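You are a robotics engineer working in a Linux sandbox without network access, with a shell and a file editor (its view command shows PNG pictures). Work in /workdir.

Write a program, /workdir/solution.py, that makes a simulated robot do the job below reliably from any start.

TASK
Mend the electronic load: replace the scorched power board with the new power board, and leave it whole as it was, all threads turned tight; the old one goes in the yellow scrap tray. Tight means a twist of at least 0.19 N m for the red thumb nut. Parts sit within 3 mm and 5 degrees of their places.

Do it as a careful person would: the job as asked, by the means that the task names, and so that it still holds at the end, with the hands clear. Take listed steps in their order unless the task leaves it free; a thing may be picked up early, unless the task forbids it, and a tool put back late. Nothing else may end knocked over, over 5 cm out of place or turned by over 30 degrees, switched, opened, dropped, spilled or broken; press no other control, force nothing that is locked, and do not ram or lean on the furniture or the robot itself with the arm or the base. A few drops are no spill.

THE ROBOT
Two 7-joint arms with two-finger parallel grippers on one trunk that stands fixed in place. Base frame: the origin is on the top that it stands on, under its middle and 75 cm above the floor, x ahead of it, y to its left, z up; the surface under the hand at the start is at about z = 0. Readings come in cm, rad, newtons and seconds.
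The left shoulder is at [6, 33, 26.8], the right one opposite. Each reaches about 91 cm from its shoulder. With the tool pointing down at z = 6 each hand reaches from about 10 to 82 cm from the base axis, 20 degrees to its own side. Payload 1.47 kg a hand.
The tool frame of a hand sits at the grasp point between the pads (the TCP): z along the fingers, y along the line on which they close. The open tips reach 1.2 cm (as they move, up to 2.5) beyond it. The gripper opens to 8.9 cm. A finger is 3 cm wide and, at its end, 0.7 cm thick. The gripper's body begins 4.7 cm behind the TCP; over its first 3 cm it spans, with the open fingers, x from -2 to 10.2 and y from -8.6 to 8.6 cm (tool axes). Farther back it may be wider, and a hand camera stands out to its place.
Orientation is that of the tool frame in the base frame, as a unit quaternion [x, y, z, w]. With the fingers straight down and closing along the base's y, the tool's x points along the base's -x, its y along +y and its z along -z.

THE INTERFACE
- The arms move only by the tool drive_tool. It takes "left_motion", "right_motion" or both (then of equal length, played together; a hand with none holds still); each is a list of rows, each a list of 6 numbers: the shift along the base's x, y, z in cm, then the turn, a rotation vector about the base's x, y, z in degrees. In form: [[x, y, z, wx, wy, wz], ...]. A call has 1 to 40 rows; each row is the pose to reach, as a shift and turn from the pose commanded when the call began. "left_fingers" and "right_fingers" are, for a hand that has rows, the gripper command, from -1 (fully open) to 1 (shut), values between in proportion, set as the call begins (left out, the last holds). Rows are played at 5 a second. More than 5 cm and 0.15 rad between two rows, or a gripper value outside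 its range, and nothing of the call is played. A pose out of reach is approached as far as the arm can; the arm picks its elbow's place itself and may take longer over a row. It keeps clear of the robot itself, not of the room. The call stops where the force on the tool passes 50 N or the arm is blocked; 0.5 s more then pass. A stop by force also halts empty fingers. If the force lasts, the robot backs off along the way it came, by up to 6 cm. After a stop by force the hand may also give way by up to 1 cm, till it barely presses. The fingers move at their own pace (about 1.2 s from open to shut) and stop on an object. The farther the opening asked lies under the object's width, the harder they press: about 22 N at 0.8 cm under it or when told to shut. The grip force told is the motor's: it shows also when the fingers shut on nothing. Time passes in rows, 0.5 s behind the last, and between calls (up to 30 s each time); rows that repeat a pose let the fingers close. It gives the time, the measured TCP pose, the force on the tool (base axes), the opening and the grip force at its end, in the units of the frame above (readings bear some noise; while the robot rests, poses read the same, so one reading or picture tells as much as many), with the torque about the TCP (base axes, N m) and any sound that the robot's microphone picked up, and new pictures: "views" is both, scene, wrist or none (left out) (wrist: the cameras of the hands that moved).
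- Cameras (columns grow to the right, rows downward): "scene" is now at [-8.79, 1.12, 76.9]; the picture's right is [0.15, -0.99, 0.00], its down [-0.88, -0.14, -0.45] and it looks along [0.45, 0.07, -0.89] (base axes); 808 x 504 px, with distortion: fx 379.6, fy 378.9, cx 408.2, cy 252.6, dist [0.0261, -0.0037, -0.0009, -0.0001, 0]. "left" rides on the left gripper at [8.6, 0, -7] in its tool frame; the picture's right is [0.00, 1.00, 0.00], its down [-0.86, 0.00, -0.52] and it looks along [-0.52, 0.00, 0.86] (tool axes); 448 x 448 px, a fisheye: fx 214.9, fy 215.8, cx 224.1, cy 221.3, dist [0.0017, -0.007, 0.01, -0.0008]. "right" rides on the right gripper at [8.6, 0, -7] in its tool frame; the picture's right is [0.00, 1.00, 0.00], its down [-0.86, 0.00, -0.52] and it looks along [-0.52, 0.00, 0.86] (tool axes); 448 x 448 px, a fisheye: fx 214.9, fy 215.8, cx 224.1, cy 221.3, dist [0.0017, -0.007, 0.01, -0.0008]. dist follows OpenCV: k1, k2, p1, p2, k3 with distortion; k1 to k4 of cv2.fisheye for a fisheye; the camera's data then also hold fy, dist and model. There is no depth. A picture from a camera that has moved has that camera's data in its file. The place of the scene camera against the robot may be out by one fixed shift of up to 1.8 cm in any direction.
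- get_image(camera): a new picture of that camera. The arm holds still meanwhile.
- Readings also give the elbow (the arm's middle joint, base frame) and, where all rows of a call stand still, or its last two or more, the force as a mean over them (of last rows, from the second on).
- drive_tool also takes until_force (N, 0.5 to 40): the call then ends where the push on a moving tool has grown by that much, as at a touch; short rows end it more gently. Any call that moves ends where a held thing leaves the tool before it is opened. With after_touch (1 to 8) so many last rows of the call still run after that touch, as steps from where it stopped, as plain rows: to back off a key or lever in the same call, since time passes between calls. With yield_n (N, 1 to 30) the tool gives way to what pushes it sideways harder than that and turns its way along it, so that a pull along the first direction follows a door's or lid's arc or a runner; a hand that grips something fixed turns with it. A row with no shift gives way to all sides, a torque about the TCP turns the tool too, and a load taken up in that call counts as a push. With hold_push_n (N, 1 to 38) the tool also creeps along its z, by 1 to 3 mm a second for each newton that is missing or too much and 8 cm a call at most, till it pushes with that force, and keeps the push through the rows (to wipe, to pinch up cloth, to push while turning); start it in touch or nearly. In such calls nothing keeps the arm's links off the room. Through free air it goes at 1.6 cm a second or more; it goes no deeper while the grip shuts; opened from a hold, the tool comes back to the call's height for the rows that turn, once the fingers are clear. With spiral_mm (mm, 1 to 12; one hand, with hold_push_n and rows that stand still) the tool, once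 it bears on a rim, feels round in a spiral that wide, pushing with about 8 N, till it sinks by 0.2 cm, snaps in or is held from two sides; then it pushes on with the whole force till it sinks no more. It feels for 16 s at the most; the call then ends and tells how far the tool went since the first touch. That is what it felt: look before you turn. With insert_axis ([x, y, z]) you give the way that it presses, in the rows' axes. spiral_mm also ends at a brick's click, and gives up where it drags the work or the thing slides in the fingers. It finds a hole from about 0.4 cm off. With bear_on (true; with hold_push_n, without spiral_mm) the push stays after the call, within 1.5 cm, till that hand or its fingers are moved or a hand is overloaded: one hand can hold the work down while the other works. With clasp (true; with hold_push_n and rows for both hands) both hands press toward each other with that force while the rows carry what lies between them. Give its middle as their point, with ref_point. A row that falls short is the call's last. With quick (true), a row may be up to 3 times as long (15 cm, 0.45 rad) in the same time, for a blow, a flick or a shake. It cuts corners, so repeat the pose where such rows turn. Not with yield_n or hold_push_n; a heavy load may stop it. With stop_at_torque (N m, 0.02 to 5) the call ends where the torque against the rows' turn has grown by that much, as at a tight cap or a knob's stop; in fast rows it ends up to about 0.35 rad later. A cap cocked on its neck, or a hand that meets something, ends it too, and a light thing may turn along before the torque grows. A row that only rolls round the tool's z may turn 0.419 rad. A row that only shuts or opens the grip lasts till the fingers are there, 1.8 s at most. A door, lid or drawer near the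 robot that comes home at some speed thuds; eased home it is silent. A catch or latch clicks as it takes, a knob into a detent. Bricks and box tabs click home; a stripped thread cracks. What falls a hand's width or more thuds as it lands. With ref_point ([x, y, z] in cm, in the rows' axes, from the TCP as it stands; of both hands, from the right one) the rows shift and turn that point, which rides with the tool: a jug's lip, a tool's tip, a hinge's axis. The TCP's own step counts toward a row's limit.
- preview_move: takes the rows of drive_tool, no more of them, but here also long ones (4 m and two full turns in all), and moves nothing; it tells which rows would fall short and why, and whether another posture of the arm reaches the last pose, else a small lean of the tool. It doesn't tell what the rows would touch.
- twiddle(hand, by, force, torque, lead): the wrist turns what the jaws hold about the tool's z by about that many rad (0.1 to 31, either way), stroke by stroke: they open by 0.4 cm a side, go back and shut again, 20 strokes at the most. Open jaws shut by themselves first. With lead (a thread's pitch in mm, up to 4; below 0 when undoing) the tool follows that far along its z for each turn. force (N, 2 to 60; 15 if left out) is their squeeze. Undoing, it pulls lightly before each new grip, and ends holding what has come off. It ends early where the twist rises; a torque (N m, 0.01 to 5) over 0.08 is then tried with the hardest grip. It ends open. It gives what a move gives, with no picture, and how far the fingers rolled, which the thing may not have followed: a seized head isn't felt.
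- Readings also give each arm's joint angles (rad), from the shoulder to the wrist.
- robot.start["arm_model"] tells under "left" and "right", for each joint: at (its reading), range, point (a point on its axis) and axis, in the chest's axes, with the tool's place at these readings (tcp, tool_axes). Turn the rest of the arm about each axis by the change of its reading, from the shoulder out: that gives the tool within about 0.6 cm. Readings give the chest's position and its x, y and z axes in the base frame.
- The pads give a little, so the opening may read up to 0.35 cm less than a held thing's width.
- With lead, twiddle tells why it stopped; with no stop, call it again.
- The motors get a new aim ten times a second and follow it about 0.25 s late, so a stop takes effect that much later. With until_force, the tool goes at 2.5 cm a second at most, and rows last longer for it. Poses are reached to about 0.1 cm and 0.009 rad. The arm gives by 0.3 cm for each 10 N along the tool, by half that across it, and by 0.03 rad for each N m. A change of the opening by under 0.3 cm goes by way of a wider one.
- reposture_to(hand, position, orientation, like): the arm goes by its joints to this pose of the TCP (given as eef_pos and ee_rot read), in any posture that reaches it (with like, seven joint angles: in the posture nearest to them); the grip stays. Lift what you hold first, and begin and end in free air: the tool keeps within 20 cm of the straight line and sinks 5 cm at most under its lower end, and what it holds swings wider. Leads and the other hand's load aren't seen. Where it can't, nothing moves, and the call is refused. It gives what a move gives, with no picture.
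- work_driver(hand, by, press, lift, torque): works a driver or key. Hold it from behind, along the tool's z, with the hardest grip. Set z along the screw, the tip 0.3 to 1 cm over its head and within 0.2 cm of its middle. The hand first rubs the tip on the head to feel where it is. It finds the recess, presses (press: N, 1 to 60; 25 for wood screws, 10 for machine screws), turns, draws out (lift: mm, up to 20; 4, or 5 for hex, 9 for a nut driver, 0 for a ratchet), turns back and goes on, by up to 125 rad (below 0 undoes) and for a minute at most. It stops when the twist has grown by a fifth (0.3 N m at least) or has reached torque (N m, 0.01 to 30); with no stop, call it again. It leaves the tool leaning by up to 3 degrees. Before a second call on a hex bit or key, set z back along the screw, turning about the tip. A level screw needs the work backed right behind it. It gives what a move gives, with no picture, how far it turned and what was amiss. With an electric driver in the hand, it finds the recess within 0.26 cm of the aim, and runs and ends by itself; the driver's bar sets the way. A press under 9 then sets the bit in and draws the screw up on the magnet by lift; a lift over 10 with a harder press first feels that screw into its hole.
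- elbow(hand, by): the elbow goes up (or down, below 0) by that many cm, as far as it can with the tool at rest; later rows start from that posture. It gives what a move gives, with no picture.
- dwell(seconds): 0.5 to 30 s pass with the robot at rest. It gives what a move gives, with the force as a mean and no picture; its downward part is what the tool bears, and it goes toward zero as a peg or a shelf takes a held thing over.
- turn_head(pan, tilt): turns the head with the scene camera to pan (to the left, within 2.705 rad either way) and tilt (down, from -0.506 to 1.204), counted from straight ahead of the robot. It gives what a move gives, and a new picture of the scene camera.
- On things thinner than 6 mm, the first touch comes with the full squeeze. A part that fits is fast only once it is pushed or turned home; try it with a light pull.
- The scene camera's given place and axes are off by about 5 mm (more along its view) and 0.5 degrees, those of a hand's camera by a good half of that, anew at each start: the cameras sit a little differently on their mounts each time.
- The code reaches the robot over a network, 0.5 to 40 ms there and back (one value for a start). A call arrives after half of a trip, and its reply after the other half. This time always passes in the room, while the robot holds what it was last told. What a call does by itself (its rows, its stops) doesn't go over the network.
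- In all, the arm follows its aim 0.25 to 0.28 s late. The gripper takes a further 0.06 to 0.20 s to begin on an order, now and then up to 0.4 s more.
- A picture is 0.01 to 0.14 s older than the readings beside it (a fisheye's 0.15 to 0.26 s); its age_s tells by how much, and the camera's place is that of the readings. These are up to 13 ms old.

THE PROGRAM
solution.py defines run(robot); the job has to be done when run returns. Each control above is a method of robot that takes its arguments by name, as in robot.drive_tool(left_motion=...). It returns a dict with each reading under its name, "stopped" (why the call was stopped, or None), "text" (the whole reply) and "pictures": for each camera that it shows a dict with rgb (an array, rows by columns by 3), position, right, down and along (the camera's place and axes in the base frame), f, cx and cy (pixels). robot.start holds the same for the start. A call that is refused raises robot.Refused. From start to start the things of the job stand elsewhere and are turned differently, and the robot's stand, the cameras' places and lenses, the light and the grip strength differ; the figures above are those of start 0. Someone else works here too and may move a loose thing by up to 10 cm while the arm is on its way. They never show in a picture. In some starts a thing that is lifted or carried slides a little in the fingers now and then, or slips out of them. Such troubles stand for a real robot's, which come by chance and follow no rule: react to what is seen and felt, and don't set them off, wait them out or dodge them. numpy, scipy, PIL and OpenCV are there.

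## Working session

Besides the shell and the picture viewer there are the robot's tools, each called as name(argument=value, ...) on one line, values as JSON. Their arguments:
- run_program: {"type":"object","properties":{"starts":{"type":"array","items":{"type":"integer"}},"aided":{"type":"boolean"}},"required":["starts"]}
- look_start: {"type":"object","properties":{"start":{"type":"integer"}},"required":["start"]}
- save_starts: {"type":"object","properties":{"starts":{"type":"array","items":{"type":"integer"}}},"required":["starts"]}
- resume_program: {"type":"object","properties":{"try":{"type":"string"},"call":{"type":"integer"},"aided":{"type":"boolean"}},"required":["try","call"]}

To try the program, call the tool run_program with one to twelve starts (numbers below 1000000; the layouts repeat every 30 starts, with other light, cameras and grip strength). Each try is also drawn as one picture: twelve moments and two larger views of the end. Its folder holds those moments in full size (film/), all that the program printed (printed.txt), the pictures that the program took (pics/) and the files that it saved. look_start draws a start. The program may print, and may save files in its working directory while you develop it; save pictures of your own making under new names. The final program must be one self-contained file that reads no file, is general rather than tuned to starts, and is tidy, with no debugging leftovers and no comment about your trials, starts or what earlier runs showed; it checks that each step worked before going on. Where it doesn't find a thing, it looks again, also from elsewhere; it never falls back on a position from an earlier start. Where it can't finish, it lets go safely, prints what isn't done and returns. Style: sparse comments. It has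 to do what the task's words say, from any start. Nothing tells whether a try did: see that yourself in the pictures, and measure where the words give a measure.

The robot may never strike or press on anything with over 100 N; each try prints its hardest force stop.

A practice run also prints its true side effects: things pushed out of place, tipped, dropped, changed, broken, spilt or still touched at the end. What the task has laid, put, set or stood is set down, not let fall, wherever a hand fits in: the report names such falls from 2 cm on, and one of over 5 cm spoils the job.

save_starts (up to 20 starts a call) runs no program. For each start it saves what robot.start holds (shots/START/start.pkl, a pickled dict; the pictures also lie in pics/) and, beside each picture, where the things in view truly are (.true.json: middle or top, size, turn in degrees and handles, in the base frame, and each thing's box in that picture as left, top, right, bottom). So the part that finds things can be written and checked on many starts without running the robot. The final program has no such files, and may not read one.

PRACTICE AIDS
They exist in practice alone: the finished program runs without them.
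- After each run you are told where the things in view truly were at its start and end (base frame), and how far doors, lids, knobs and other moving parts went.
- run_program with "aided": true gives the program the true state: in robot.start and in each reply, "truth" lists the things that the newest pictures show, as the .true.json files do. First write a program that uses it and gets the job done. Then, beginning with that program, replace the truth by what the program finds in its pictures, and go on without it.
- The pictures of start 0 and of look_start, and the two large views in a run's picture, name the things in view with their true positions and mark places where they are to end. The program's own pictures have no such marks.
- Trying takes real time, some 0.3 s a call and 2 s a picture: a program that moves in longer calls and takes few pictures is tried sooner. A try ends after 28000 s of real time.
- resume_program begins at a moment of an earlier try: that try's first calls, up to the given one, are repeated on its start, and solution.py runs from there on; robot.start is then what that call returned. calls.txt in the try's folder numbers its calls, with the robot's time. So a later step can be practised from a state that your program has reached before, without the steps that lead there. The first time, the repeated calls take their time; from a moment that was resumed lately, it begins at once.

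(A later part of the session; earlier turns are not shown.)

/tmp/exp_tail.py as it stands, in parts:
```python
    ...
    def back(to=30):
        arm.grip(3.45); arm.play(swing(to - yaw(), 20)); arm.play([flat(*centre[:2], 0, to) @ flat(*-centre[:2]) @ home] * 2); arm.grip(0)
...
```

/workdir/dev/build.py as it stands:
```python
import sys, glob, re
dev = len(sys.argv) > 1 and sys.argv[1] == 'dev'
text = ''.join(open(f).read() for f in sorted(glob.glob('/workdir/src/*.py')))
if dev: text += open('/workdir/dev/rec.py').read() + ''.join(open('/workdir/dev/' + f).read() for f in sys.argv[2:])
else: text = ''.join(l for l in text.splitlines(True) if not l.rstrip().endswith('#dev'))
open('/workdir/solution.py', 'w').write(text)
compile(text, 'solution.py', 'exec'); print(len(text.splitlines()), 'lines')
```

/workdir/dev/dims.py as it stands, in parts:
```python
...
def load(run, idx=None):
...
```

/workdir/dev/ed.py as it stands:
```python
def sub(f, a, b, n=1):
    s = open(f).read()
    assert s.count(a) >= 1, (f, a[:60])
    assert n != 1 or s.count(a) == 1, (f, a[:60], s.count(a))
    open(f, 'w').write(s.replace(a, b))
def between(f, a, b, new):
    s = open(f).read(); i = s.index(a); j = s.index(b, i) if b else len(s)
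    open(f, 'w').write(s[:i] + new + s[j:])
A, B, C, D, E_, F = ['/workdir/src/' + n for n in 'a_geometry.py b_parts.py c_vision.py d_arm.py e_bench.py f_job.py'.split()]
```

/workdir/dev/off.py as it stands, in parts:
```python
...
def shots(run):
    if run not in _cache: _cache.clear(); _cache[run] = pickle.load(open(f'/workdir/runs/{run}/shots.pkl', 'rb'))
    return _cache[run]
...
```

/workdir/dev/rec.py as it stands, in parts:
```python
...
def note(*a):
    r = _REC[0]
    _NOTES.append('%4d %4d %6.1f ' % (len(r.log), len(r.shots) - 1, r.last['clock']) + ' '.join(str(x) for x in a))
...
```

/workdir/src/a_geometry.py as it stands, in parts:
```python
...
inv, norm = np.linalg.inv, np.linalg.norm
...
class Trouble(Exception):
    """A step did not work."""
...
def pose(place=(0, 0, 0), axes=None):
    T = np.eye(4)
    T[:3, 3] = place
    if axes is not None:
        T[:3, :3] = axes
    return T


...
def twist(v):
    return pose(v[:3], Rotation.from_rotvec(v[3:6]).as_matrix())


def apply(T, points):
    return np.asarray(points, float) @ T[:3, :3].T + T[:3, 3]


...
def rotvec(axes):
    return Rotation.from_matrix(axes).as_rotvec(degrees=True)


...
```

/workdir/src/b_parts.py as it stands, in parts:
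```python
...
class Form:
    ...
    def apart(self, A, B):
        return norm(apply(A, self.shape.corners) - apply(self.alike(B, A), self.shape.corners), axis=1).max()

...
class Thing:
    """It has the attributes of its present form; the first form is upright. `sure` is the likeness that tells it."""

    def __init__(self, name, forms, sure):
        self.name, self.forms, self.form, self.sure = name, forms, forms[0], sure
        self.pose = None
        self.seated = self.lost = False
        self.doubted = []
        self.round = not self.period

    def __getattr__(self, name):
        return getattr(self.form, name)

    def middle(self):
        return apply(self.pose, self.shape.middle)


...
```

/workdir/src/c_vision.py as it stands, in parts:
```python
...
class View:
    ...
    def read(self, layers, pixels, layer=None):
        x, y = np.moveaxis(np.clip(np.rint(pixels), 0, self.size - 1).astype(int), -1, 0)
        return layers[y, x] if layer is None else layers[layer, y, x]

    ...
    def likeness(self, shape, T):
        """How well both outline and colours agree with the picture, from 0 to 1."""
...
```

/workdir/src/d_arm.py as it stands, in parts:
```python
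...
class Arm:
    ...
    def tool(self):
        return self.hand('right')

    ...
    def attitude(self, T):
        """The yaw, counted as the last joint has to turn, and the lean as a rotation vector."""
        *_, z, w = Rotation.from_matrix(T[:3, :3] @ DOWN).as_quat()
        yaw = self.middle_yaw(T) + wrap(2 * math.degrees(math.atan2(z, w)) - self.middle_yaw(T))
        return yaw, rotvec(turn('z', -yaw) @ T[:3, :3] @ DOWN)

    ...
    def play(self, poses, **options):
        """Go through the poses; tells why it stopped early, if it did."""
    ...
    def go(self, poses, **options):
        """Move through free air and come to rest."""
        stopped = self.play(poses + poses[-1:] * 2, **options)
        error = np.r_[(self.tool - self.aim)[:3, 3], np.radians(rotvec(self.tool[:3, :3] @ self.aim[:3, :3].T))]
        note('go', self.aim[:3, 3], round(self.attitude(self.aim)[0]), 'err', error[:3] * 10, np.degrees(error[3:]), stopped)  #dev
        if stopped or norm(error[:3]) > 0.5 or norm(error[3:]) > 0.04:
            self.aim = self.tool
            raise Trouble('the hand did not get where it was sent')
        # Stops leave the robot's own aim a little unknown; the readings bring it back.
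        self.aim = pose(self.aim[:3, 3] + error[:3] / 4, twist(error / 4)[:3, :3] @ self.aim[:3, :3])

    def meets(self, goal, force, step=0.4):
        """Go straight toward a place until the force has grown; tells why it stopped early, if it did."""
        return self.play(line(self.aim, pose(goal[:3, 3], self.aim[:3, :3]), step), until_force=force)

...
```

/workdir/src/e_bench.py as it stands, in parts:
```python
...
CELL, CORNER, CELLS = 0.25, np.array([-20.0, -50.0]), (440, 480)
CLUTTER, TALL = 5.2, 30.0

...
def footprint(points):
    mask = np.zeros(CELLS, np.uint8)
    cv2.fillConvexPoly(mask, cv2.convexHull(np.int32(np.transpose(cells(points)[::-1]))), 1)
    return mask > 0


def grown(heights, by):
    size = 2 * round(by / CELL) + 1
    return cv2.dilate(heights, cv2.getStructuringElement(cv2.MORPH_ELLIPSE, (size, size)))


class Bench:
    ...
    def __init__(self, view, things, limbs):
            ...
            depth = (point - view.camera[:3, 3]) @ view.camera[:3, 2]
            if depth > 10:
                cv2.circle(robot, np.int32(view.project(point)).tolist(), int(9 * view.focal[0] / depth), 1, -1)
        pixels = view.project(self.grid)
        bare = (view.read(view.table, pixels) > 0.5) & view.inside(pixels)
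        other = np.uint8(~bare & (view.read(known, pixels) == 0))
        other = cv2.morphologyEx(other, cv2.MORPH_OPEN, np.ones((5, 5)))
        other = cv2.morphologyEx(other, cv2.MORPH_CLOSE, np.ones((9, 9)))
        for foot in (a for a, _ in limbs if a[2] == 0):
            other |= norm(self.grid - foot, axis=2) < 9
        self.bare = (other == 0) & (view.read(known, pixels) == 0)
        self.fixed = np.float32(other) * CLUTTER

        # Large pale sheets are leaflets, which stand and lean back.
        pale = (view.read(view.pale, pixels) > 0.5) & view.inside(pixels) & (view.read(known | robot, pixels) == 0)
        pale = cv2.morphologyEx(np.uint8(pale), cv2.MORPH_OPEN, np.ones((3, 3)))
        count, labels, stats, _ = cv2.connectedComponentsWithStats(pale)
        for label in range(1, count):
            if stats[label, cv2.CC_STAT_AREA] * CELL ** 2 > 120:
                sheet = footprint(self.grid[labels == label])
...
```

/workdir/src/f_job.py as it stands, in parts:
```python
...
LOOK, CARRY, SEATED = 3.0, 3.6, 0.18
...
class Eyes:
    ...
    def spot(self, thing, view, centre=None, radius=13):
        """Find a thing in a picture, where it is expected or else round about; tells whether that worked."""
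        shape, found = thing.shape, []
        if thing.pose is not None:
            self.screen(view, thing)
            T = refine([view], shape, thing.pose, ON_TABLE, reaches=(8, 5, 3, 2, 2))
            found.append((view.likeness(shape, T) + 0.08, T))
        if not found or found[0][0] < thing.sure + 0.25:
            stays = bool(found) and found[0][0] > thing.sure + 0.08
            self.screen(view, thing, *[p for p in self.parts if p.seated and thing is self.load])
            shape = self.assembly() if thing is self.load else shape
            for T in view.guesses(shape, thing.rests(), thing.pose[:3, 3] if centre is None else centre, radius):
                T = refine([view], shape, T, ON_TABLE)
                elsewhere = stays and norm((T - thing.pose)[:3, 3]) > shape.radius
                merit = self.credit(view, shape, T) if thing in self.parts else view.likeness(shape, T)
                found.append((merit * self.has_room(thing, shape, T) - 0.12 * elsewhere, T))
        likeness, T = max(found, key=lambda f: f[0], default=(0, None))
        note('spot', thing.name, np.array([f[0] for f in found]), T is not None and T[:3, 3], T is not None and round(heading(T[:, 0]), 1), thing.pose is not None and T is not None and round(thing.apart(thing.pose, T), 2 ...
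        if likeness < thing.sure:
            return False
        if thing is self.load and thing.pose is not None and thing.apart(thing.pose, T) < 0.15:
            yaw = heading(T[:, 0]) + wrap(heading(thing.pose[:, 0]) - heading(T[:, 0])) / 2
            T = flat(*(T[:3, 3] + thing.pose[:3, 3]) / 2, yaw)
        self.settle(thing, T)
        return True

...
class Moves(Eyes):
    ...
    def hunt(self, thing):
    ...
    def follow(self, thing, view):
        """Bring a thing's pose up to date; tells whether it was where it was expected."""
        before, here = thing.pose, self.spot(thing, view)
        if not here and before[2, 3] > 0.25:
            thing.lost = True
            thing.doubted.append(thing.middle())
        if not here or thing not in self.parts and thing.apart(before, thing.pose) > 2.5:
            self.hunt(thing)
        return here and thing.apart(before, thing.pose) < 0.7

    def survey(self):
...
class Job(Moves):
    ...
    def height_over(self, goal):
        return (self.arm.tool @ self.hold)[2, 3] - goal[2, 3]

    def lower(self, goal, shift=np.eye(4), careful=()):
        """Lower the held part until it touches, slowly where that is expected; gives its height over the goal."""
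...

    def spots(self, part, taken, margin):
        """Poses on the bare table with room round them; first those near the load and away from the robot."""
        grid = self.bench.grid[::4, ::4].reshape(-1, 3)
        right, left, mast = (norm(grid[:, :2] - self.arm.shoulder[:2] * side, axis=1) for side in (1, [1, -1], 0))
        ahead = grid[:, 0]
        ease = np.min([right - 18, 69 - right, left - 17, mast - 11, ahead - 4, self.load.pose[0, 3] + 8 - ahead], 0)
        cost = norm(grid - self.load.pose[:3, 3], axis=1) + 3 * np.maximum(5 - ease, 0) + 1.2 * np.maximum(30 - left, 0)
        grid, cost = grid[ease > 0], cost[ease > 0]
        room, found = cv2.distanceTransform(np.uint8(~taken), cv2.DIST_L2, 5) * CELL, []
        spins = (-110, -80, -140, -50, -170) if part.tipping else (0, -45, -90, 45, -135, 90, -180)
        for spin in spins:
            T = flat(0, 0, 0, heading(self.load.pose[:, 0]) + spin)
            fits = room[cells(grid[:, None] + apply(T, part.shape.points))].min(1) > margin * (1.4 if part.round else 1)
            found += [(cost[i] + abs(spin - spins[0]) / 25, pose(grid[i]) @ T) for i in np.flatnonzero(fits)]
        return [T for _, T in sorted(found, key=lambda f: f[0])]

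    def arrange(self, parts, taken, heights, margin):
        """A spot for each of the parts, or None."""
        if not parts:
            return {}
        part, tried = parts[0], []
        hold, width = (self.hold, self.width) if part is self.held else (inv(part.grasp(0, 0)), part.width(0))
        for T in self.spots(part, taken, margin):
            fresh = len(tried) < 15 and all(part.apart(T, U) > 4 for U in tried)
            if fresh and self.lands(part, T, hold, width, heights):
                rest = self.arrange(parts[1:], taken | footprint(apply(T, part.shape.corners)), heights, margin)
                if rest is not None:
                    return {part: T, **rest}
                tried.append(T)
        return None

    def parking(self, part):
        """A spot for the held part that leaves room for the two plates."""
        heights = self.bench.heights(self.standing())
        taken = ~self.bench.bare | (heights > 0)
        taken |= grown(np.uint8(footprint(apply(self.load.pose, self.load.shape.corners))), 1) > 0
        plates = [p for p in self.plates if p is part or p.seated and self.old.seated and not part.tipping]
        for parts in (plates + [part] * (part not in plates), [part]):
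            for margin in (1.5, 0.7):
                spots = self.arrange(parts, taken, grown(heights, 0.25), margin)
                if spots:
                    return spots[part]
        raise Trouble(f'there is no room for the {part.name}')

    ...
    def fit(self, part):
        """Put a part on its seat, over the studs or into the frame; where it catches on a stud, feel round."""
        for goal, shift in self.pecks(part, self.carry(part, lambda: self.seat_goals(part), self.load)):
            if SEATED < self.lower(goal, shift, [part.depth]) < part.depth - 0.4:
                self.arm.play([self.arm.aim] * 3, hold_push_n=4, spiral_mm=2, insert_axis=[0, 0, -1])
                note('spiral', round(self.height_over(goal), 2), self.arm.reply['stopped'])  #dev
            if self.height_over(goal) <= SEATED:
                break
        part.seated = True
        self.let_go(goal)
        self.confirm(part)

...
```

View /tmp/maps.png

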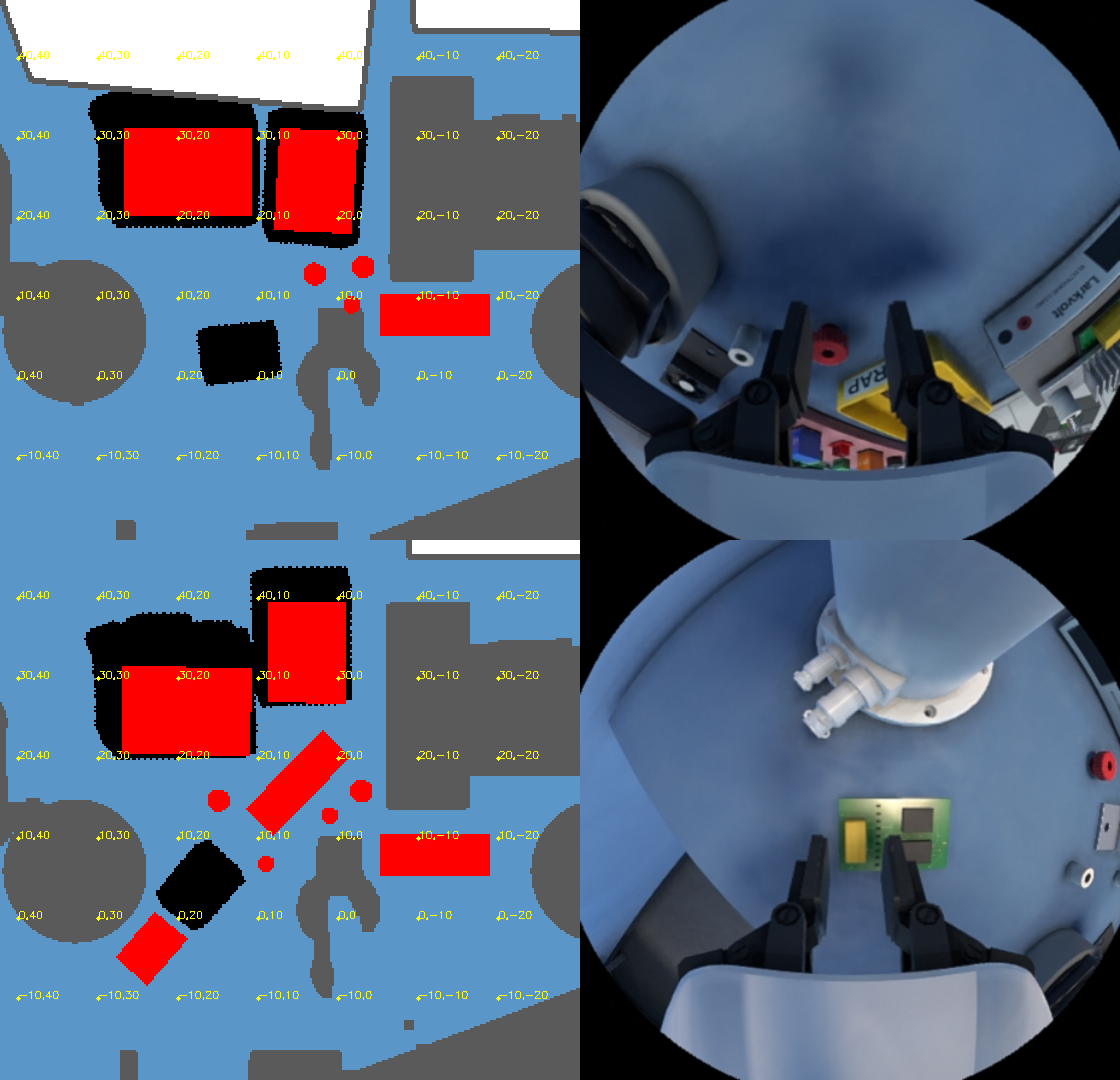

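```bash
cd /workdir; cat dev/resume.py; cat dev/cases.py | cut -c1-300 | head -30; cat > /tmp/e.py <<'EOF'
exec(open('dev/ed.py').read())
# mast shadow, and the table under the new board
sub(E_, """        for foot in (a for a, _ in limbs if a[2] == 0):
""", """        other &= (norm(self.grid, axis=2) < MAST_FOOT) | (norm(self.grid - [MAST_FOOT, 0, 0], axis=2) > 5)
        for foot in (a for a, _ in limbs if a[2] == 0):
""")
sub(E_, "CLUTTER, TALL = 5.2, 30.0", "CLUTTER, TALL, MAST_FOOT = 5.2, 30.0, 5.6")
sub(E_, """        self.bare = (other == 0) & (view.read(known, pixels) == 0)
""", """        self.bare = view.read(known, pixels) == 0
        for thing in things:
            if isinstance(thing, Part) and not thing.seated:
                self.bare |= grown(np.uint8(footprint(apply(thing.pose, thing.shape.corners))), 2) > 0
        self.bare &= other == 0
""")
sub(E_, "        other &= (norm(self.grid", "        # The head's mast hides the bare table just before its foot.\n        other &= (norm(self.grid")
# parking
sub(F, "    def spots(self, part, taken, margin):", "    def spots(self, part, taken, margin, strain):")
sub(F, "grid, cost = grid[ease > 0], cost[ease > 0]", "grid, cost = grid[ease > -strain], cost[ease > -strain]")
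sub(F, "    def arrange(self, parts, taken, heights, margin):", "    def arrange(self, parts, taken, heights, *limits):")
sub(F, "for T in self.spots(part, taken, margin):", "for T in self.spots(part, taken, *limits):")
sub(F, "footprint(apply(T, part.shape.corners)), heights, margin)", "footprint(apply(T, part.shape.corners)), heights, *limits)")
sub(F, """        for parts in (plates + [part] * (part not in plates), [part]):
            for margin in (1.5, 0.7):
                spots = self.arrange(parts, taken, grown(heights, 0.25), margin)
""", """        for parts, strain in ((plates + [part] * (part not in plates), 0), ([part], 0), ([part], 4), ([part], 9)):
            for margin in (1.5, 0.7):
                spots = self.arrange(parts, taken, grown(heights, 0.25), margin, strain)
""")
# trust
sub(B, "        self.doubted = []\n", "        self.doubted, self.trust = [], 0.08\n")
sub(B, '''    """It has the attributes of its present form; the first form is upright. `sure` is the likeness that tells it."""''',
'''    """It has the attributes of its present form; the first form is upright.

    `sure` is the likeness that tells it, and `trust` what is added to the likeness at the place where it is expected.
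    """''')
sub(F, "found.append((view.likeness(shape, T) + 0.08, T))", "found.append((view.likeness(shape, T) + thing.trust, T))")
sub(F, """            self.hunt(thing)
        return here and""", """            self.hunt(thing)
            thing.trust = 0.22 if thing in self.parts and thing.apart(before, thing.pose) < 0.4 else 0.08
        return here and""")
# go
s = open(D).read(); a = s.index("        stopped = self.play(poses + poses[-1:] * 2"); b = s.index("    def meets(")
s = s[:a] + """        goal = poses[-1]
        for tolerance in (0.3, 0.5):
            stopped = self.play(poses + [goal] * 2, **options)
            error = np.r_[(self.tool - self.aim)[:3, 3], np.radians(rotvec(self.tool[:3, :3] @ self.aim[:3, :3].T))]
            note('go', self.aim[:3, 3], round(self.attitude(self.aim)[0]), 'err', error[:3] * 10, np.degrees(error[3:]), stopped)  #dev
            # Stops leave the robot's own aim a little unknown; the readings bring it back.
            if not stopped and max(norm(error[:3]), 12.5 * norm(error[3:])) < tolerance:
                self.aim = pose(self.aim[:3, 3] + error[:3] / 4, twist(error / 4)[:3, :3] @ self.aim[:3, :3])
                return
            self.aim = self.tool
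            poses = self.between(self.aim, goal, 2)
            if stopped or norm(self.reply['right_wrist_force']) > 8:
                break
        raise Trouble('the hand did not get where it was sent')

""" + s[b:]
open(D, 'w').write(s)
# press before feeling round
sub(F, """            if SEATED < self.lower(goal, shift, [part.depth]) < part.depth - 0.4:
                self.arm.play([self.arm.aim] * 3, hold_push_n=4, spiral_mm=2, insert_axis=[0, 0, -1])
                note('spiral', round(self.height_over(goal), 2), self.arm.reply['stopped'])  #dev
""", """            self.lower(goal, shift, [part.depth])
            for rows, options in ((14, {}), (3, {'spiral_mm': 2, 'insert_axis': [0, 0, -1]})):
                if SEATED < self.height_over(goal) < part.depth - 0.4:
                    self.arm.play([self.arm.aim] * rows, hold_push_n=4, **options)
                    note('spiral' if options else 'press', round(self.height_over(goal), 2), self.arm.reply['stopped'])  #dev
""")
sub(F, "where it catches on a stud, feel round.", "where it catches, press lightly, then feel round.")
EOF
python3 /tmp/e.py; grep -h " go \[" runs/03[1]*/notes.txt runs/029*/notes.txt | python3 -c "
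import sys,re,numpy as np
E=[]
for l in sys.stdin:
    m=re.search(r'err \[(.*?)\] \[(.*?)\] None',l)
    if m: E.append((np.linalg.norm(np.array(m[1].split(),float))/10, np.radians(np.linalg.norm(np.array(m[2].split(),float)))*12.5))
E=np.array(E); print(len(E), (E>0.3).sum(0), np.percentile(E,[50,90,99],axis=0))"
```

```text
def _restore(job, run, i, first):
    sh = _pk.load(open(f'/workdir/runs/{run}/shots.pkl', 'rb')); st0, _ = _pk.load(open(f'/workdir/runs/{run}/log.pkl', 'rb'))
    def put(st):
        for t in (job.load, job.tray, *job.parts):
            e = st['poses'][t.name]; t.pose, t.seated, t.form, t.lost = e[0], e[1], t.forms[e[2]], e[3]
    now = job.arm.reply; job.arm.reply = sh[0][3]; v = View(sh[0][2]['pictures']['scene']); v.hand = []
    job.spot(job.load, v, WORK, 34); job.level_head(v); seen = job.load.pose
    for t in (job.tray, job.new): job.spot(t, v, WORK, 34)
    shift = sh[8][2]['state']['poses']['load'][0] @ inv(seen); v.camera = shift @ v.camera
    for t in (job.load, job.tray, *job.parts): t.pose = shift @ t.pose
    job.bench = Bench(v, job.standing(), job.limbs()); job.arm.reply = now
    put(sh[i][2]['state']); job.mount = sh[i][2]['state']['mount']
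_steps, _init = Job.steps, Job.__init__
def _pick(robot):
    import glob
    for run, call, shot, first, last in CASES:
        _, log = _pk.load(open(f'/workdir/runs/{run}/log.pkl', 'rb'))
        sh = _pk.load(open(f'/workdir/runs/{run}/shots.pkl', 'rb'))[shot][3]
        if norm(np.subtract(sh['right_eef_pos'], robot.start['right_eef_pos'])) < 0.3: return run, shot, first, last
    raise RuntimeError('no case')
def _new_init(job, robot):
    job.case = _pick(robot); st0, _ = _pk.load(open(f'/workdir/runs/{job.case[0]}/log.pkl', 'rb'))
    robot.start = {**robot.start, 'arm_model': st0['arm_model']}; LIMIT[0] = robot.start['clock'] + 600; _init(job, robot)
Job.__init__ = _new_init
Job.steps = lambda job: _steps(job)[job.case[2]:job.case[3]]
Job.survey = lambda job: _restore(job, *job.case[:3])
CASES = [('022_start91', 197, 14, 1, 2), ('022_start77', 266, 21, 3, 4), ('022_start115', 255, 23, 5, 6), ('022_start113', 232, 16, 3, 4), ('022_start97', 315, 27, 5, 6)]
2943 [4 6] [[0.07489993 0.04984512]
 [0.14044001 0.07907733]
 [0.23283547 0.11048206]]
```

```bash
cd /workdir; sed -n 380,384p runs/031_start203/calls.txt; sed -n 301,305p runs/031_start197/calls.txt; echo "CASES = [('031_start203', 382, 40, 10, 12), ('031_start197', 303, 29, 7, 11)]" > dev/cases.py; python3 dev/build.py dev; timeout 250 python3 dev/mock.py 016_start47 2>&1 | tail -2; python3 dev/build.py dev cases.py resume.py
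```

```text
380 508.4 s drive_tool
381 509.5 s drive_tool
382 510.6 s drive_tool
383 510.6 s get_image
384 515.0 s drive_tool
301 431.6 s preview_move
302 431.6 s preview_move
303 436.4 s drive_tool
304 436.4 s get_image
305 437.1 s preview_move
1833 lines
The load is mended.
016_start47 clock 744 calls 492 cpu 5
1860 lines
```

resume_program(try="031_start203", call=382)

```text
start 203: the program ran to its end; ended at 763 s after 326 calls; force stops 0; side effects: none; picture: runs/032_start203/film.png
truly, at the start (base frame, cm): new power board middle [3.6, 12.1, 0.9], turned 6.0 degrees; heat sink middle [27.4, 19.0, 6.5], turned -90.0 degrees; cooling fan middle [27.4, 19.0, 9.0], turned -90.0 degrees; white spacer middle [27.4, 24.6, 6.9], turned -90.0 degrees; white spacer middle [27.4, 13.4, 6.9], turned -90.0 degrees; red thumb nut middle [27.4, 24.6, 9.4], turned -90.0 degrees; red thumb nut middle [27.4, 13.4, 9.4], turned -90.0 degrees; scorched power board middle [26.0, 19.0, 5.5], turned -90.0 degrees; scrap top [24.0, 3.0, 0.4], turned -94.0 degrees; electronic load leaflet middle [45.3, 17.3, 13.3], turned -94.0 degrees; round buzzer middle [35.5, -8.9, 1.9], turned -90.0 degrees; orange cube relay middle [30.5, -8.9, 2.9], turned -90.0 degrees; purple driver module middle [35.5, -14.1, 2.1], turned -90.0 degrees; three-way terminal middle [30.5, -14.1, 2.1], turned -90.0 degrees; red driver module middle [25.5, -8.9, 2.1], turned -90.0 degrees; yellow scrap tray middle [24.0, 3.0, 1.4], turned -94.0 degrees
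truly, at the end (base frame, cm): new power board middle [26.0, 18.9, 5.5], turned -90.0 degrees; heat sink middle [27.4, 19.0, 6.5], turned -90.0 degrees; cooling fan middle [8.0, -11.9, 0.9], turned -90.0 degrees; white spacer middle [9.3, -1.5, 1.2], turned -60.0 degrees; white spacer middle [27.4, 13.4, 6.9], turned -50.0 degrees; red thumb nut middle [14.0, -3.0, 1.0], turned -101.0 degrees; red thumb nut middle [13.1, 3.0, 1.0], turned 23.0 degrees; scorched power board middle [25.2, 2.8, 1.3], turned -93.0 degrees; scrap top [24.0, 3.0, 0.4], turned -94.0 degrees; orange cube relay middle [30.5, -8.9, 2.9], turned -90.0 degrees; red driver module middle [25.5, -8.9, 2.1], turned -90.0 degrees; round buzzer middle [35.5, -8.9, 1.9], turned -90.0 degrees; three-way terminal middle [30.5, -14.1, 2.1], turned -90.0 degrees; blue cube relay middle [20.5, -8.9, 2.9], turned -90.0 degrees; four-way terminal middle [25.5, -14.1, 2.1], turned -90.0 degrees; purple driver module middle [35.5, -14.1, 2.1], turned -90.0 degrees
left spacer: the left spacer does not stay in its place
left spacer: the left spacer does not stay in its place
left spacer: the left spacer does not stay in its place
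left spacer: the left spacer does not stay in its place
left spacer: the left spacer does not stay in its place
left spacer: the left spacer does not stay in its place
Not done: fit the left spacer, fit the fan.
```

resume_program(try="031_start197", call=303)

```text
start 197: the program ran to its end; ended at 592 s after 135 calls; force stops 0; side effects: none; picture: runs/033_start197/film.png
truly, at the start (base frame, cm): heat sink middle [27.4, 19.0, 6.5], turned -90.0 degrees; cooling fan middle [27.4, 19.0, 9.0], turned -90.0 degrees; red thumb nut middle [27.4, 24.6, 9.4], turned -90.0 degrees; red thumb nut middle [27.4, 13.4, 9.4], turned -90.0 degrees; scorched power board middle [26.0, 19.0, 5.5], turned -90.0 degrees; scrap top [33.0, 4.0, 0.4], turned -90.0 degrees; electronic load leaflet middle [57.8, 16.2, 13.3], turned -91.0 degrees; yellow scrap tray middle [33.0, 4.0, 1.4], turned -90.0 degrees; electronic load middle [26.0, 19.0, 4.6], turned -90.0 degrees; round buzzer middle [35.5, -8.9, 1.9], turned -90.0 degrees; orange cube relay middle [30.5, -8.9, 2.9], turned -90.0 degrees; purple driver module middle [35.5, -14.1, 2.1], turned -90.0 degrees; red driver module middle [25.5, -8.9, 2.1], turned -90.0 degrees; three-way terminal middle [30.5, -14.1, 2.1], turned -90.0 degrees; foam pad middle [25.5, -11.5, 0.8], turned -90.0 degrees; blue cube relay middle [20.5, -8.9, 2.9], turned -90.0 degrees
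truly, at the end (base frame, cm): new power board middle [26.0, 19.0, 5.5], turned -91.0 degrees; heat sink middle [27.4, 19.0, 6.5], turned -90.0 degrees; cooling fan middle [8.1, -12.0, 0.9], turned -90.0 degrees; white spacer middle [27.4, 24.6, 6.9], turned -50.0 degrees; white spacer middle [27.3, 13.4, 6.9], turned -38.0 degrees; red thumb nut middle [16.0, -2.9, 1.0], turned -47.0 degrees; red thumb nut middle [14.9, 15.0, 1.0], turned 24.0 degrees; scorched power board middle [34.1, 4.1, 1.3], turned -90.0 degrees; scrap top [33.0, 4.0, 0.4], turned -90.0 degrees; orange cube relay middle [30.5, -8.9, 2.9], turned -90.0 degrees; red driver module middle [25.5, -8.9, 2.1], turned -90.0 degrees; round buzzer middle [35.5, -8.9, 1.9], turned -90.0 degrees; three-way terminal middle [30.5, -14.1, 2.1], turned -90.0 degrees; blue cube relay middle [20.5, -8.9, 2.9], turned -90.0 degrees; four-way terminal middle [25.5, -14.1, 2.1], turned -90.0 degrees; purple driver module middle [35.5, -14.1, 2.1], turned -90.0 degrees
new board: the new board needs another grip
The load is mended.
```

```bash
cd /workdir; head -40 runs/032_start203/notes.txt | cut -c1-200; grep -v " go \[" runs/033_start197/notes.txt | cut -c1-200 | tail -32; cat > /tmp/m.py <<'EOF'
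import pickle, numpy as np, cv2
sh = pickle.load(open('/workdir/runs/032_start203/shots.pkl','rb'))
cv2.imwrite('/tmp/maps.png', np.hstack([np.asarray(s[2]['pictures']['right']['rgb'])[..., ::-1] for s in sh[:4]]))
EOF
python3 /tmp/m.py
```

```text
   0   -1  510.6 spot load [0.82 0.68 0.48 0.43 0.47 0.44] [25.13 18.77 -0.  ] -0.2 False
   0   -1  510.6 spot scrap tray [0.71 0.71 0.71 0.4  0.4  0.7 ] [24.2   2.91  0.  ] 175.5 False
   0   -1  510.6 spot new board [0.86 0.86 0.17 0.12 0.14 0.12] [ 3.12 12.27  0.  ] 96.2 False
   0   -1  510.6 STEP fit the left spacer
   2   -1  510.6 grasp left spacer [0 0 0 0]
   3   -1  510.6 travel 0 2 top 6.4
   4   -1  515.7 go [10.91  6.99  6.4 ] -45 err [ 0.42 -0.25 -0.97] [-0.11  0.04 -0.39] None
   5    0  515.7 spot left spacer [0.08 0.68 0.21 0.24 0.   0.27] [ 9.26 -1.53 -0.  ] -0.9 8.68
   7    0  515.7 grasp left spacer [0 0 0 0]
   8    0  515.7 travel 0 7 top 8.7
   9    0  518.5 go [ 9.26 -1.53  8.7 ] -45 err [-0.16 -0.71  0.19] [ 0.   -0.   -0.39] None
  11    0  521.1 go [ 9.26 -1.53  6.4 ] -45 err [-1.06  0.49  0.23] [-0.11  0.04  0.12] None
  12    1  521.1 spot left spacer [0.14 0.14 0.11 0.16 0.12 0.24 0.  ] [-1.5   4.15 -0.  ] -2.4 12.16
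  12    1  521.1 hunt left spacer
  14    1  521.1 travel 0 6 top 16.0
  15    1  523.7 go [12.67  2.02 16.  ] -20 err [-0.14 -0.95  0.2 ] [ 0.04  0.23 -0.17] None
  16    2  523.7 spot left spacer [ 0.5  -0.12  0.32  0.41  0.26  0.17] [ 9.24 -1.57 -0.  ] -47.0 0.04
  18    2  523.7 grasp left spacer [0 0 0 0]
  19    2  523.7 travel 0 6 top 16.0
  20    2  527.0 go [ 9.24 -1.57  8.7 ] -45 err [ 1.56  1.   -0.31] [ 0.06 -0.15  0.12] None
  22    2  529.7 go [ 9.24 -1.57  6.4 ] -45 err [-0.34 -0.5   0.23] [ 0.06 -0.15  0.12] None
  23    3  529.7 spot left spacer [0.26 0.11 0.15 0.18 0.24 0.16 0.12] [ 9.27 -1.54 -0.  ] -43.7 0.04
  23    3  529.7 hunt left spacer
  25    3  529.7 travel 0 6 top 16.0
  26    3  532.2 go [12.66  1.97 16.  ] -20 err [0.27 0.45 0.6 ] [-0.07  0.25 -0.04] None
  27    4  532.2 spot left spacer [0.67] [ 9.2  -1.55 -0.  ] -44.7 0.05
  29    4  532.2 grasp left spacer [0 0 0 0]
  30    4  532.2 travel 0 6 top 16.0
  31    4  535.3 go [ 9.2  -1.55  8.7 ] -45 err [-0.9  -0.18 -0.11] [ 0.04  0.11 -0.03] None
  33    4  538.0 go [ 9.2  -1.55  6.4 ] -45 err [ 0.4  -0.48 -0.67] [ 0.19  0.17 -0.03] None
  34    5  538.0 spot left spacer [0.27 0.12 0.15 0.   0.16 0.15] [ 9.26 -1.54 -0.  ] -44.3 0.06
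  34    5  538.0 hunt left spacer
  36    5  538.0 travel 0 6 top 16.0
  37    5  540.4 go [12.62  1.99 16.  ] -20 err [-0.39 -1.03  0.8 ] [ 0.21 -0.15  0.19] None
  38    6  540.4 spot left spacer [ 0.64 -0.12  0.24  0.32  0.41] [ 9.23 -1.58 -0.  ] -46.0 0.05
  40    6  540.4 grasp left spacer [0 0 0 0]
  41    6  540.4 travel 0 6 top 16.0
  42    6  543.7 go [ 9.23 -1.58  8.7 ] -45 err [-0.53  0.74  0.29] [-0.09 -0.21 -0.14] None
  44    6  546.3 go [ 9.23 -1.58  6.4 ] -45 err [-0.13  0.34  0.53] [-0.09 -0.21 -0.14] None
  45    7  546.3 spot left spacer [0.27 0.15 0.13 0.15 0.25 0.11 0.13] [ 9.25 -1.51 -0.  ] -44.2 0.07
  72    7  502.7 seat new board 0.8 [-0.09  0.01  0.03] [-0.02 -0.31 -0.41]
  72    7  502.7 STEP fit the heat sink
  74    7  502.7 grasp heat sink [0 0 0 0]
  75    7  502.7 travel 0 10 top 10.7
  77    8  506.4 spot heat sink [0.69] [17.    5.08  0.  ] 44.9 0.05
  83    8  512.5 travel 0 20 top 13.6
  85    9  517.5 hold heat sink [0.58 0.62] [ 0.03  0.03 -0.04] [-0.03 -0.68  0.06]
  85    9  517.5 spot load [0.93] [25.93 19.02  0.  ] -0.4 0.11
  87    9  524.1 lower heat sink True 0.0 [0.17 0.07]
  91   10  528.1 spot load [0.96] [25.92 19.03  0.  ] -0.4 0.06
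  91   10  528.1 seat heat sink 0.69 [-0.    0.06  0.05] [-0.08 -0.58  0.02]
  91   10  528.1 STEP fit the right spacer
  93   10  528.1 grasp right spacer [320   0   0   0]
  94   10  528.1 travel 0 16 top 12.7
  98   11  534.9 spot right spacer [0.47 0.   0.03 0.   0.  ] [6.94 9.11 0.  ] -2.8 0.02
 104   11  540.7 travel 0 22 top 13.6
 106   12  546.1 hold right spacer [0.21 0.23] [-0.16 -0.01  0.11] [ 0.   -0.07 -0.  ]
 106   12  546.1 spot load [0.89] [25.97 19.05  0.  ] -0.2 0.06
 108   12  551.9 lower right spacer True 0.03 [ 0.18 -0.01]
 112   13  555.9 spot load [0.94] [25.96 19.05 -0.  ] -0.3 0.02
 112   13  555.9 seat right spacer 0.36 [-0.05 -0.03  0.02] [-0.27 -0.25 -0.01]
 112   13  555.9 STEP fit the left spacer
 114   13  555.9 grasp left spacer [320   0   0   0]
 115   13  555.9 travel 0 10 top 12.7
 117   14  559.0 spot left spacer [0.67] [12.96  1.06  0.  ] -4.0 0.04
 123   14  564.6 travel 0 28 top 13.7
 125   15  571.2 hold left spacer [0.22 0.22] [-0.   -0.01 -0.08] [ 0.   -0.34  0.  ]
 125   15  571.2 spot load [0.74 0.68 0.71 0.37 0.33 0.35 0.34] [25.92 19.02 -0.  ] -0.4 0.05
 127   15  579.3 lower left spacer True -0.01 [-0.23  0.22]
 131   16  583.3 spot load [0.63 0.6  0.6  0.36 0.29 0.25 0.19] [25.93 19.06 -0.  ] -0.5 0.07
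 131   16  583.3 seat left spacer 0.43 [-0.08  0.02  0.01] [-0.06 -0.08 -0.  ]
 134   16  587.7 travel 0 15 top 20.0
```

View /tmp/maps.png

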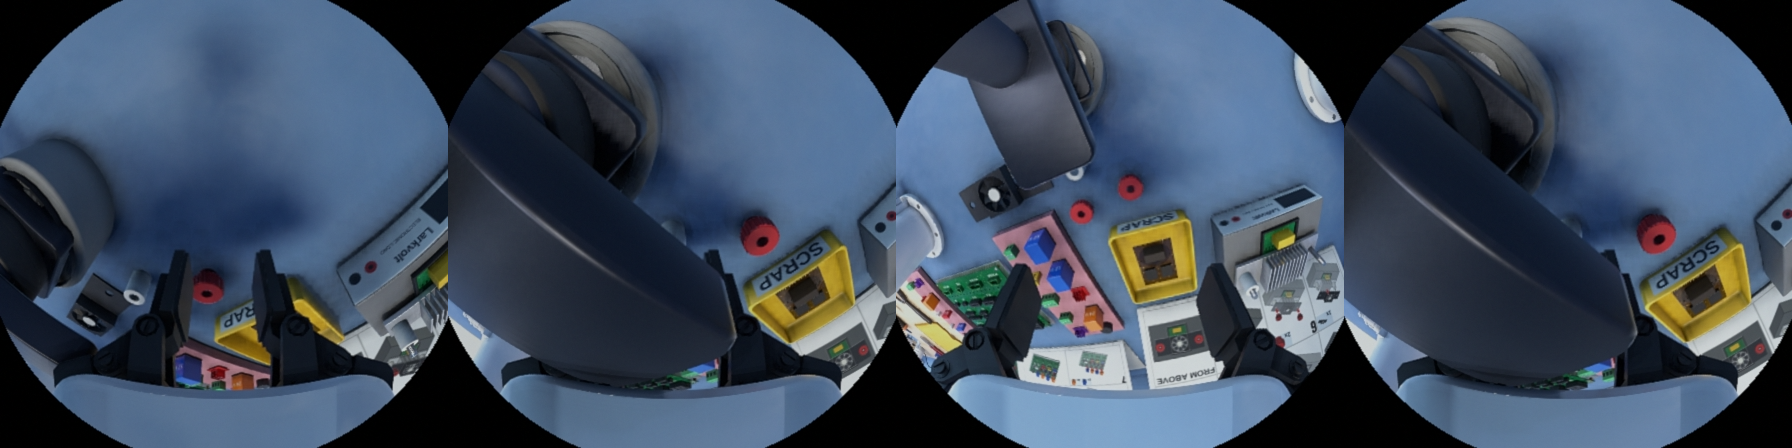

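```bash
cd /workdir; wc -l src/*.py; grep -n "def \|^[A-Z_]* *=" src/d_arm.py src/f_job.py | head -150
```

```text
  178 src/a_geometry.py
  163 src/b_parts.py
  259 src/c_vision.py
  165 src/d_arm.py
   78 src/e_bench.py
  922 src/f_job.py
 1765 total
src/d_arm.py:5:LEFT_FOLDED = (-1.6, -0.08, 1.8, 0.65, 0.0, 2.2, 2.7)
src/d_arm.py:6:YAW_RANGE = 158
src/d_arm.py:7:OUT_OF_REACH = 'out of reach'
src/d_arm.py:10:def line(A, B, step):
src/d_arm.py:15:def gripper_command(opening):
src/d_arm.py:19:def rows_from(start, poses):
src/d_arm.py:31:    def __init__(self, robot):
src/d_arm.py:37:    def hand(self, side):
src/d_arm.py:41:    def tool(self):
src/d_arm.py:45:    def opening(self):
src/d_arm.py:48:    def call(self, name, **arguments):
src/d_arm.py:52:    def picture(self, camera):
src/d_arm.py:55:    def fold_left(self):
src/d_arm.py:71:    def middle_yaw(self, T):
src/d_arm.py:75:    def attitude(self, T):
src/d_arm.py:81:    def between(self, A, B, step, degrees=8):
src/d_arm.py:89:    def through(self, stops, step, degrees=8):
src/d_arm.py:95:    def short_rows(self, poses):
src/d_arm.py:105:    def play(self, poses, **options):
src/d_arm.py:129:    def back_off(self, poses):
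src/d_arm.py:135:    def go(self, poses, **options):
src/d_arm.py:152:    def meets(self, goal, force, step=0.4):
src/d_arm.py:156:    def rise(self, by, force, step=0.4):
src/d_arm.py:159:    def grip(self, opening):
src/d_arm.py:163:    def force(self):
src/f_job.py:5:WORK = np.array([26.0, 14.0, 0.0])
src/f_job.py:6:OPEN_AIR = [(27, 2, 18), (30, -8, 20), (24, 10, 18)]
src/f_job.py:8:LEANS = (0, 8, -8, 15, -15, 24, -24, 33, -33)
src/f_job.py:9:OFFSETS = [(along, up) for up in (0, 0.55) for along in (0, 0.6, -0.6, 1.1, -1.1)]
src/f_job.py:10:TIPPING_OFFSET = (-0.35, 0)
src/f_job.py:11:SLIDES = [(0, 0, 0), (0, 0, 0.35), (0, 0, 0.7), (0.35, 0, 0.2), (-0.35, 0, 0.2)]
src/f_job.py:12:LOOKOUTS = [(20, 0, 0), (20, 20, 0), (40, 0, 0), (36, 30, 0), (48, 16, 0), (10, 12, 0), (22, -16, 0)]
src/f_job.py:13:TIME_LIMIT = 3600
src/f_job.py:14:PECKS = [(0, 0)] * 2 + [(r * math.cos(a), r * math.sin(a)) for r, start in ((0.11, 0), (0.2, 0.5))
src/f_job.py:21:    def __init__(self, robot):
src/f_job.py:40:    def standing(self, *but):
src/f_job.py:44:    def assembly(self):
src/f_job.py:50:    def settle(self, thing, T):
src/f_job.py:57:    def look(self):
src/f_job.py:62:    def head_view(self, pan=0.35, down=1.12):
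src/f_job.py:68:    def screen(self, view, *but):
src/f_job.py:74:    def has_room(self, thing, shape, T):
src/f_job.py:80:    def credit(self, view, shape, T):
src/f_job.py:86:    def spot(self, thing, view, centre=None, radius=13):
src/f_job.py:112:    def fallen(self, part, views, centre):
src/f_job.py:118:        def chance(shape, T):
src/f_job.py:141:    def check_hold(self, view, gain=0.27):
src/f_job.py:160:    def hand_points(self, opening, tips=True):
src/f_job.py:163:    def clear(self, T, opening, heights, tips=True):
src/f_job.py:166:    def detour(self, goal, place):
src/f_job.py:169:    def lead_in(self, T):
src/f_job.py:174:    def in_reach(self, T, above=LOOK):
src/f_job.py:180:    def route(self, stops, heights, points):
src/f_job.py:199:    def travel(self, goal, opening=None):
src/f_job.py:220:    def views_of(self, place, yaws, height):
src/f_job.py:233:    def sightings(self, place):
src/f_job.py:241:    def hunt(self, thing):
src/f_job.py:258:    def follow(self, thing, view):
src/f_job.py:269:    def survey(self):
src/f_job.py:302:    def level_head(self, view):
src/f_job.py:309:    def limbs(self):
src/f_job.py:318:    def calibrate_hand(self):
src/f_job.py:353:    def obstacles(self, *but):
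src/f_job.py:356:    def lands(self, part, goal, hold, width, heights):
src/f_job.py:364:    def drop(self, part, goal):
src/f_job.py:367:    def spins(self, part):
src/f_job.py:374:    def choose_grasp(self, part, goals, leans):
src/f_job.py:394:    def close_on(self, part, choose):
src/f_job.py:419:    def shut(self, part, width):
src/f_job.py:426:    def have(self, part, spin, *way):
src/f_job.py:432:    def lift(self, part, goals=(), leans=LEANS):
src/f_job.py:446:    def tipping_spin(self, part, P, heights, spins):
src/f_job.py:456:    def tip_up(self, part):
src/f_job.py:458:        def choose():
src/f_job.py:480:    def way_out(self, part):
src/f_job.py:491:    def drag(self, part):
src/f_job.py:512:    def take(self, part, goals=(), leans=LEANS):
src/f_job.py:526:    def give_way(self):
src/f_job.py:531:    def height_over(self, goal):
src/f_job.py:534:    def lower(self, goal, shift=np.eye(4), careful=()):
src/f_job.py:547:    def let_go(self, T):
src/f_job.py:555:    def first_landing(self, goals):
src/f_job.py:559:    def spots(self, part, taken, margin, strain):
src/f_job.py:575:    def arrange(self, parts, taken, heights, *limits):
src/f_job.py:590:    def parking(self, part):
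src/f_job.py:603:    def vacant(self, view, part, goal):
src/f_job.py:610:    def park(self, part):
src/f_job.py:614:    def set_down(self, part):
src/f_job.py:628:    def tray_goals(self):
src/f_job.py:632:    def carry(self, part, goals, base):
src/f_job.py:649:    def in_tray(self, part):
src/f_job.py:653:    def scrap(self, part):
src/f_job.py:667:    def seat_goals(self, part):
src/f_job.py:670:    def pecks(self, part, goal):
src/f_job.py:691:    def fit(self, part):
src/f_job.py:705:    def misplacement(self, part, view):
src/f_job.py:713:    def confirm(self, part):
src/f_job.py:723:    def arc(self, nut):
src/f_job.py:748:    def swing(self, centre, degrees, climb):
src/f_job.py:755:    def stroke(self, centre, degrees, climb, **options):
src/f_job.py:758:    def regrip(self, nut, spin, lean):
src/f_job.py:766:    def on_thread(self):
src/f_job.py:769:    def grip_on_stud(self, nut, end):
src/f_job.py:772:        def choose():
src/f_job.py:780:    def unscrew(self, nut):
src/f_job.py:796:    def start_thread(self, nut):
src/f_job.py:820:    def screw_on(self, nut):
src/f_job.py:840:    def tighten(self, nut, twists):
src/f_job.py:854:    def recover(self):
src/f_job.py:867:    def insist(self, step, part):
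src/f_job.py:884:    def steps(self):
src/f_job.py:890:    def withdraw(self):
src/f_job.py:903:def run(robot):
```

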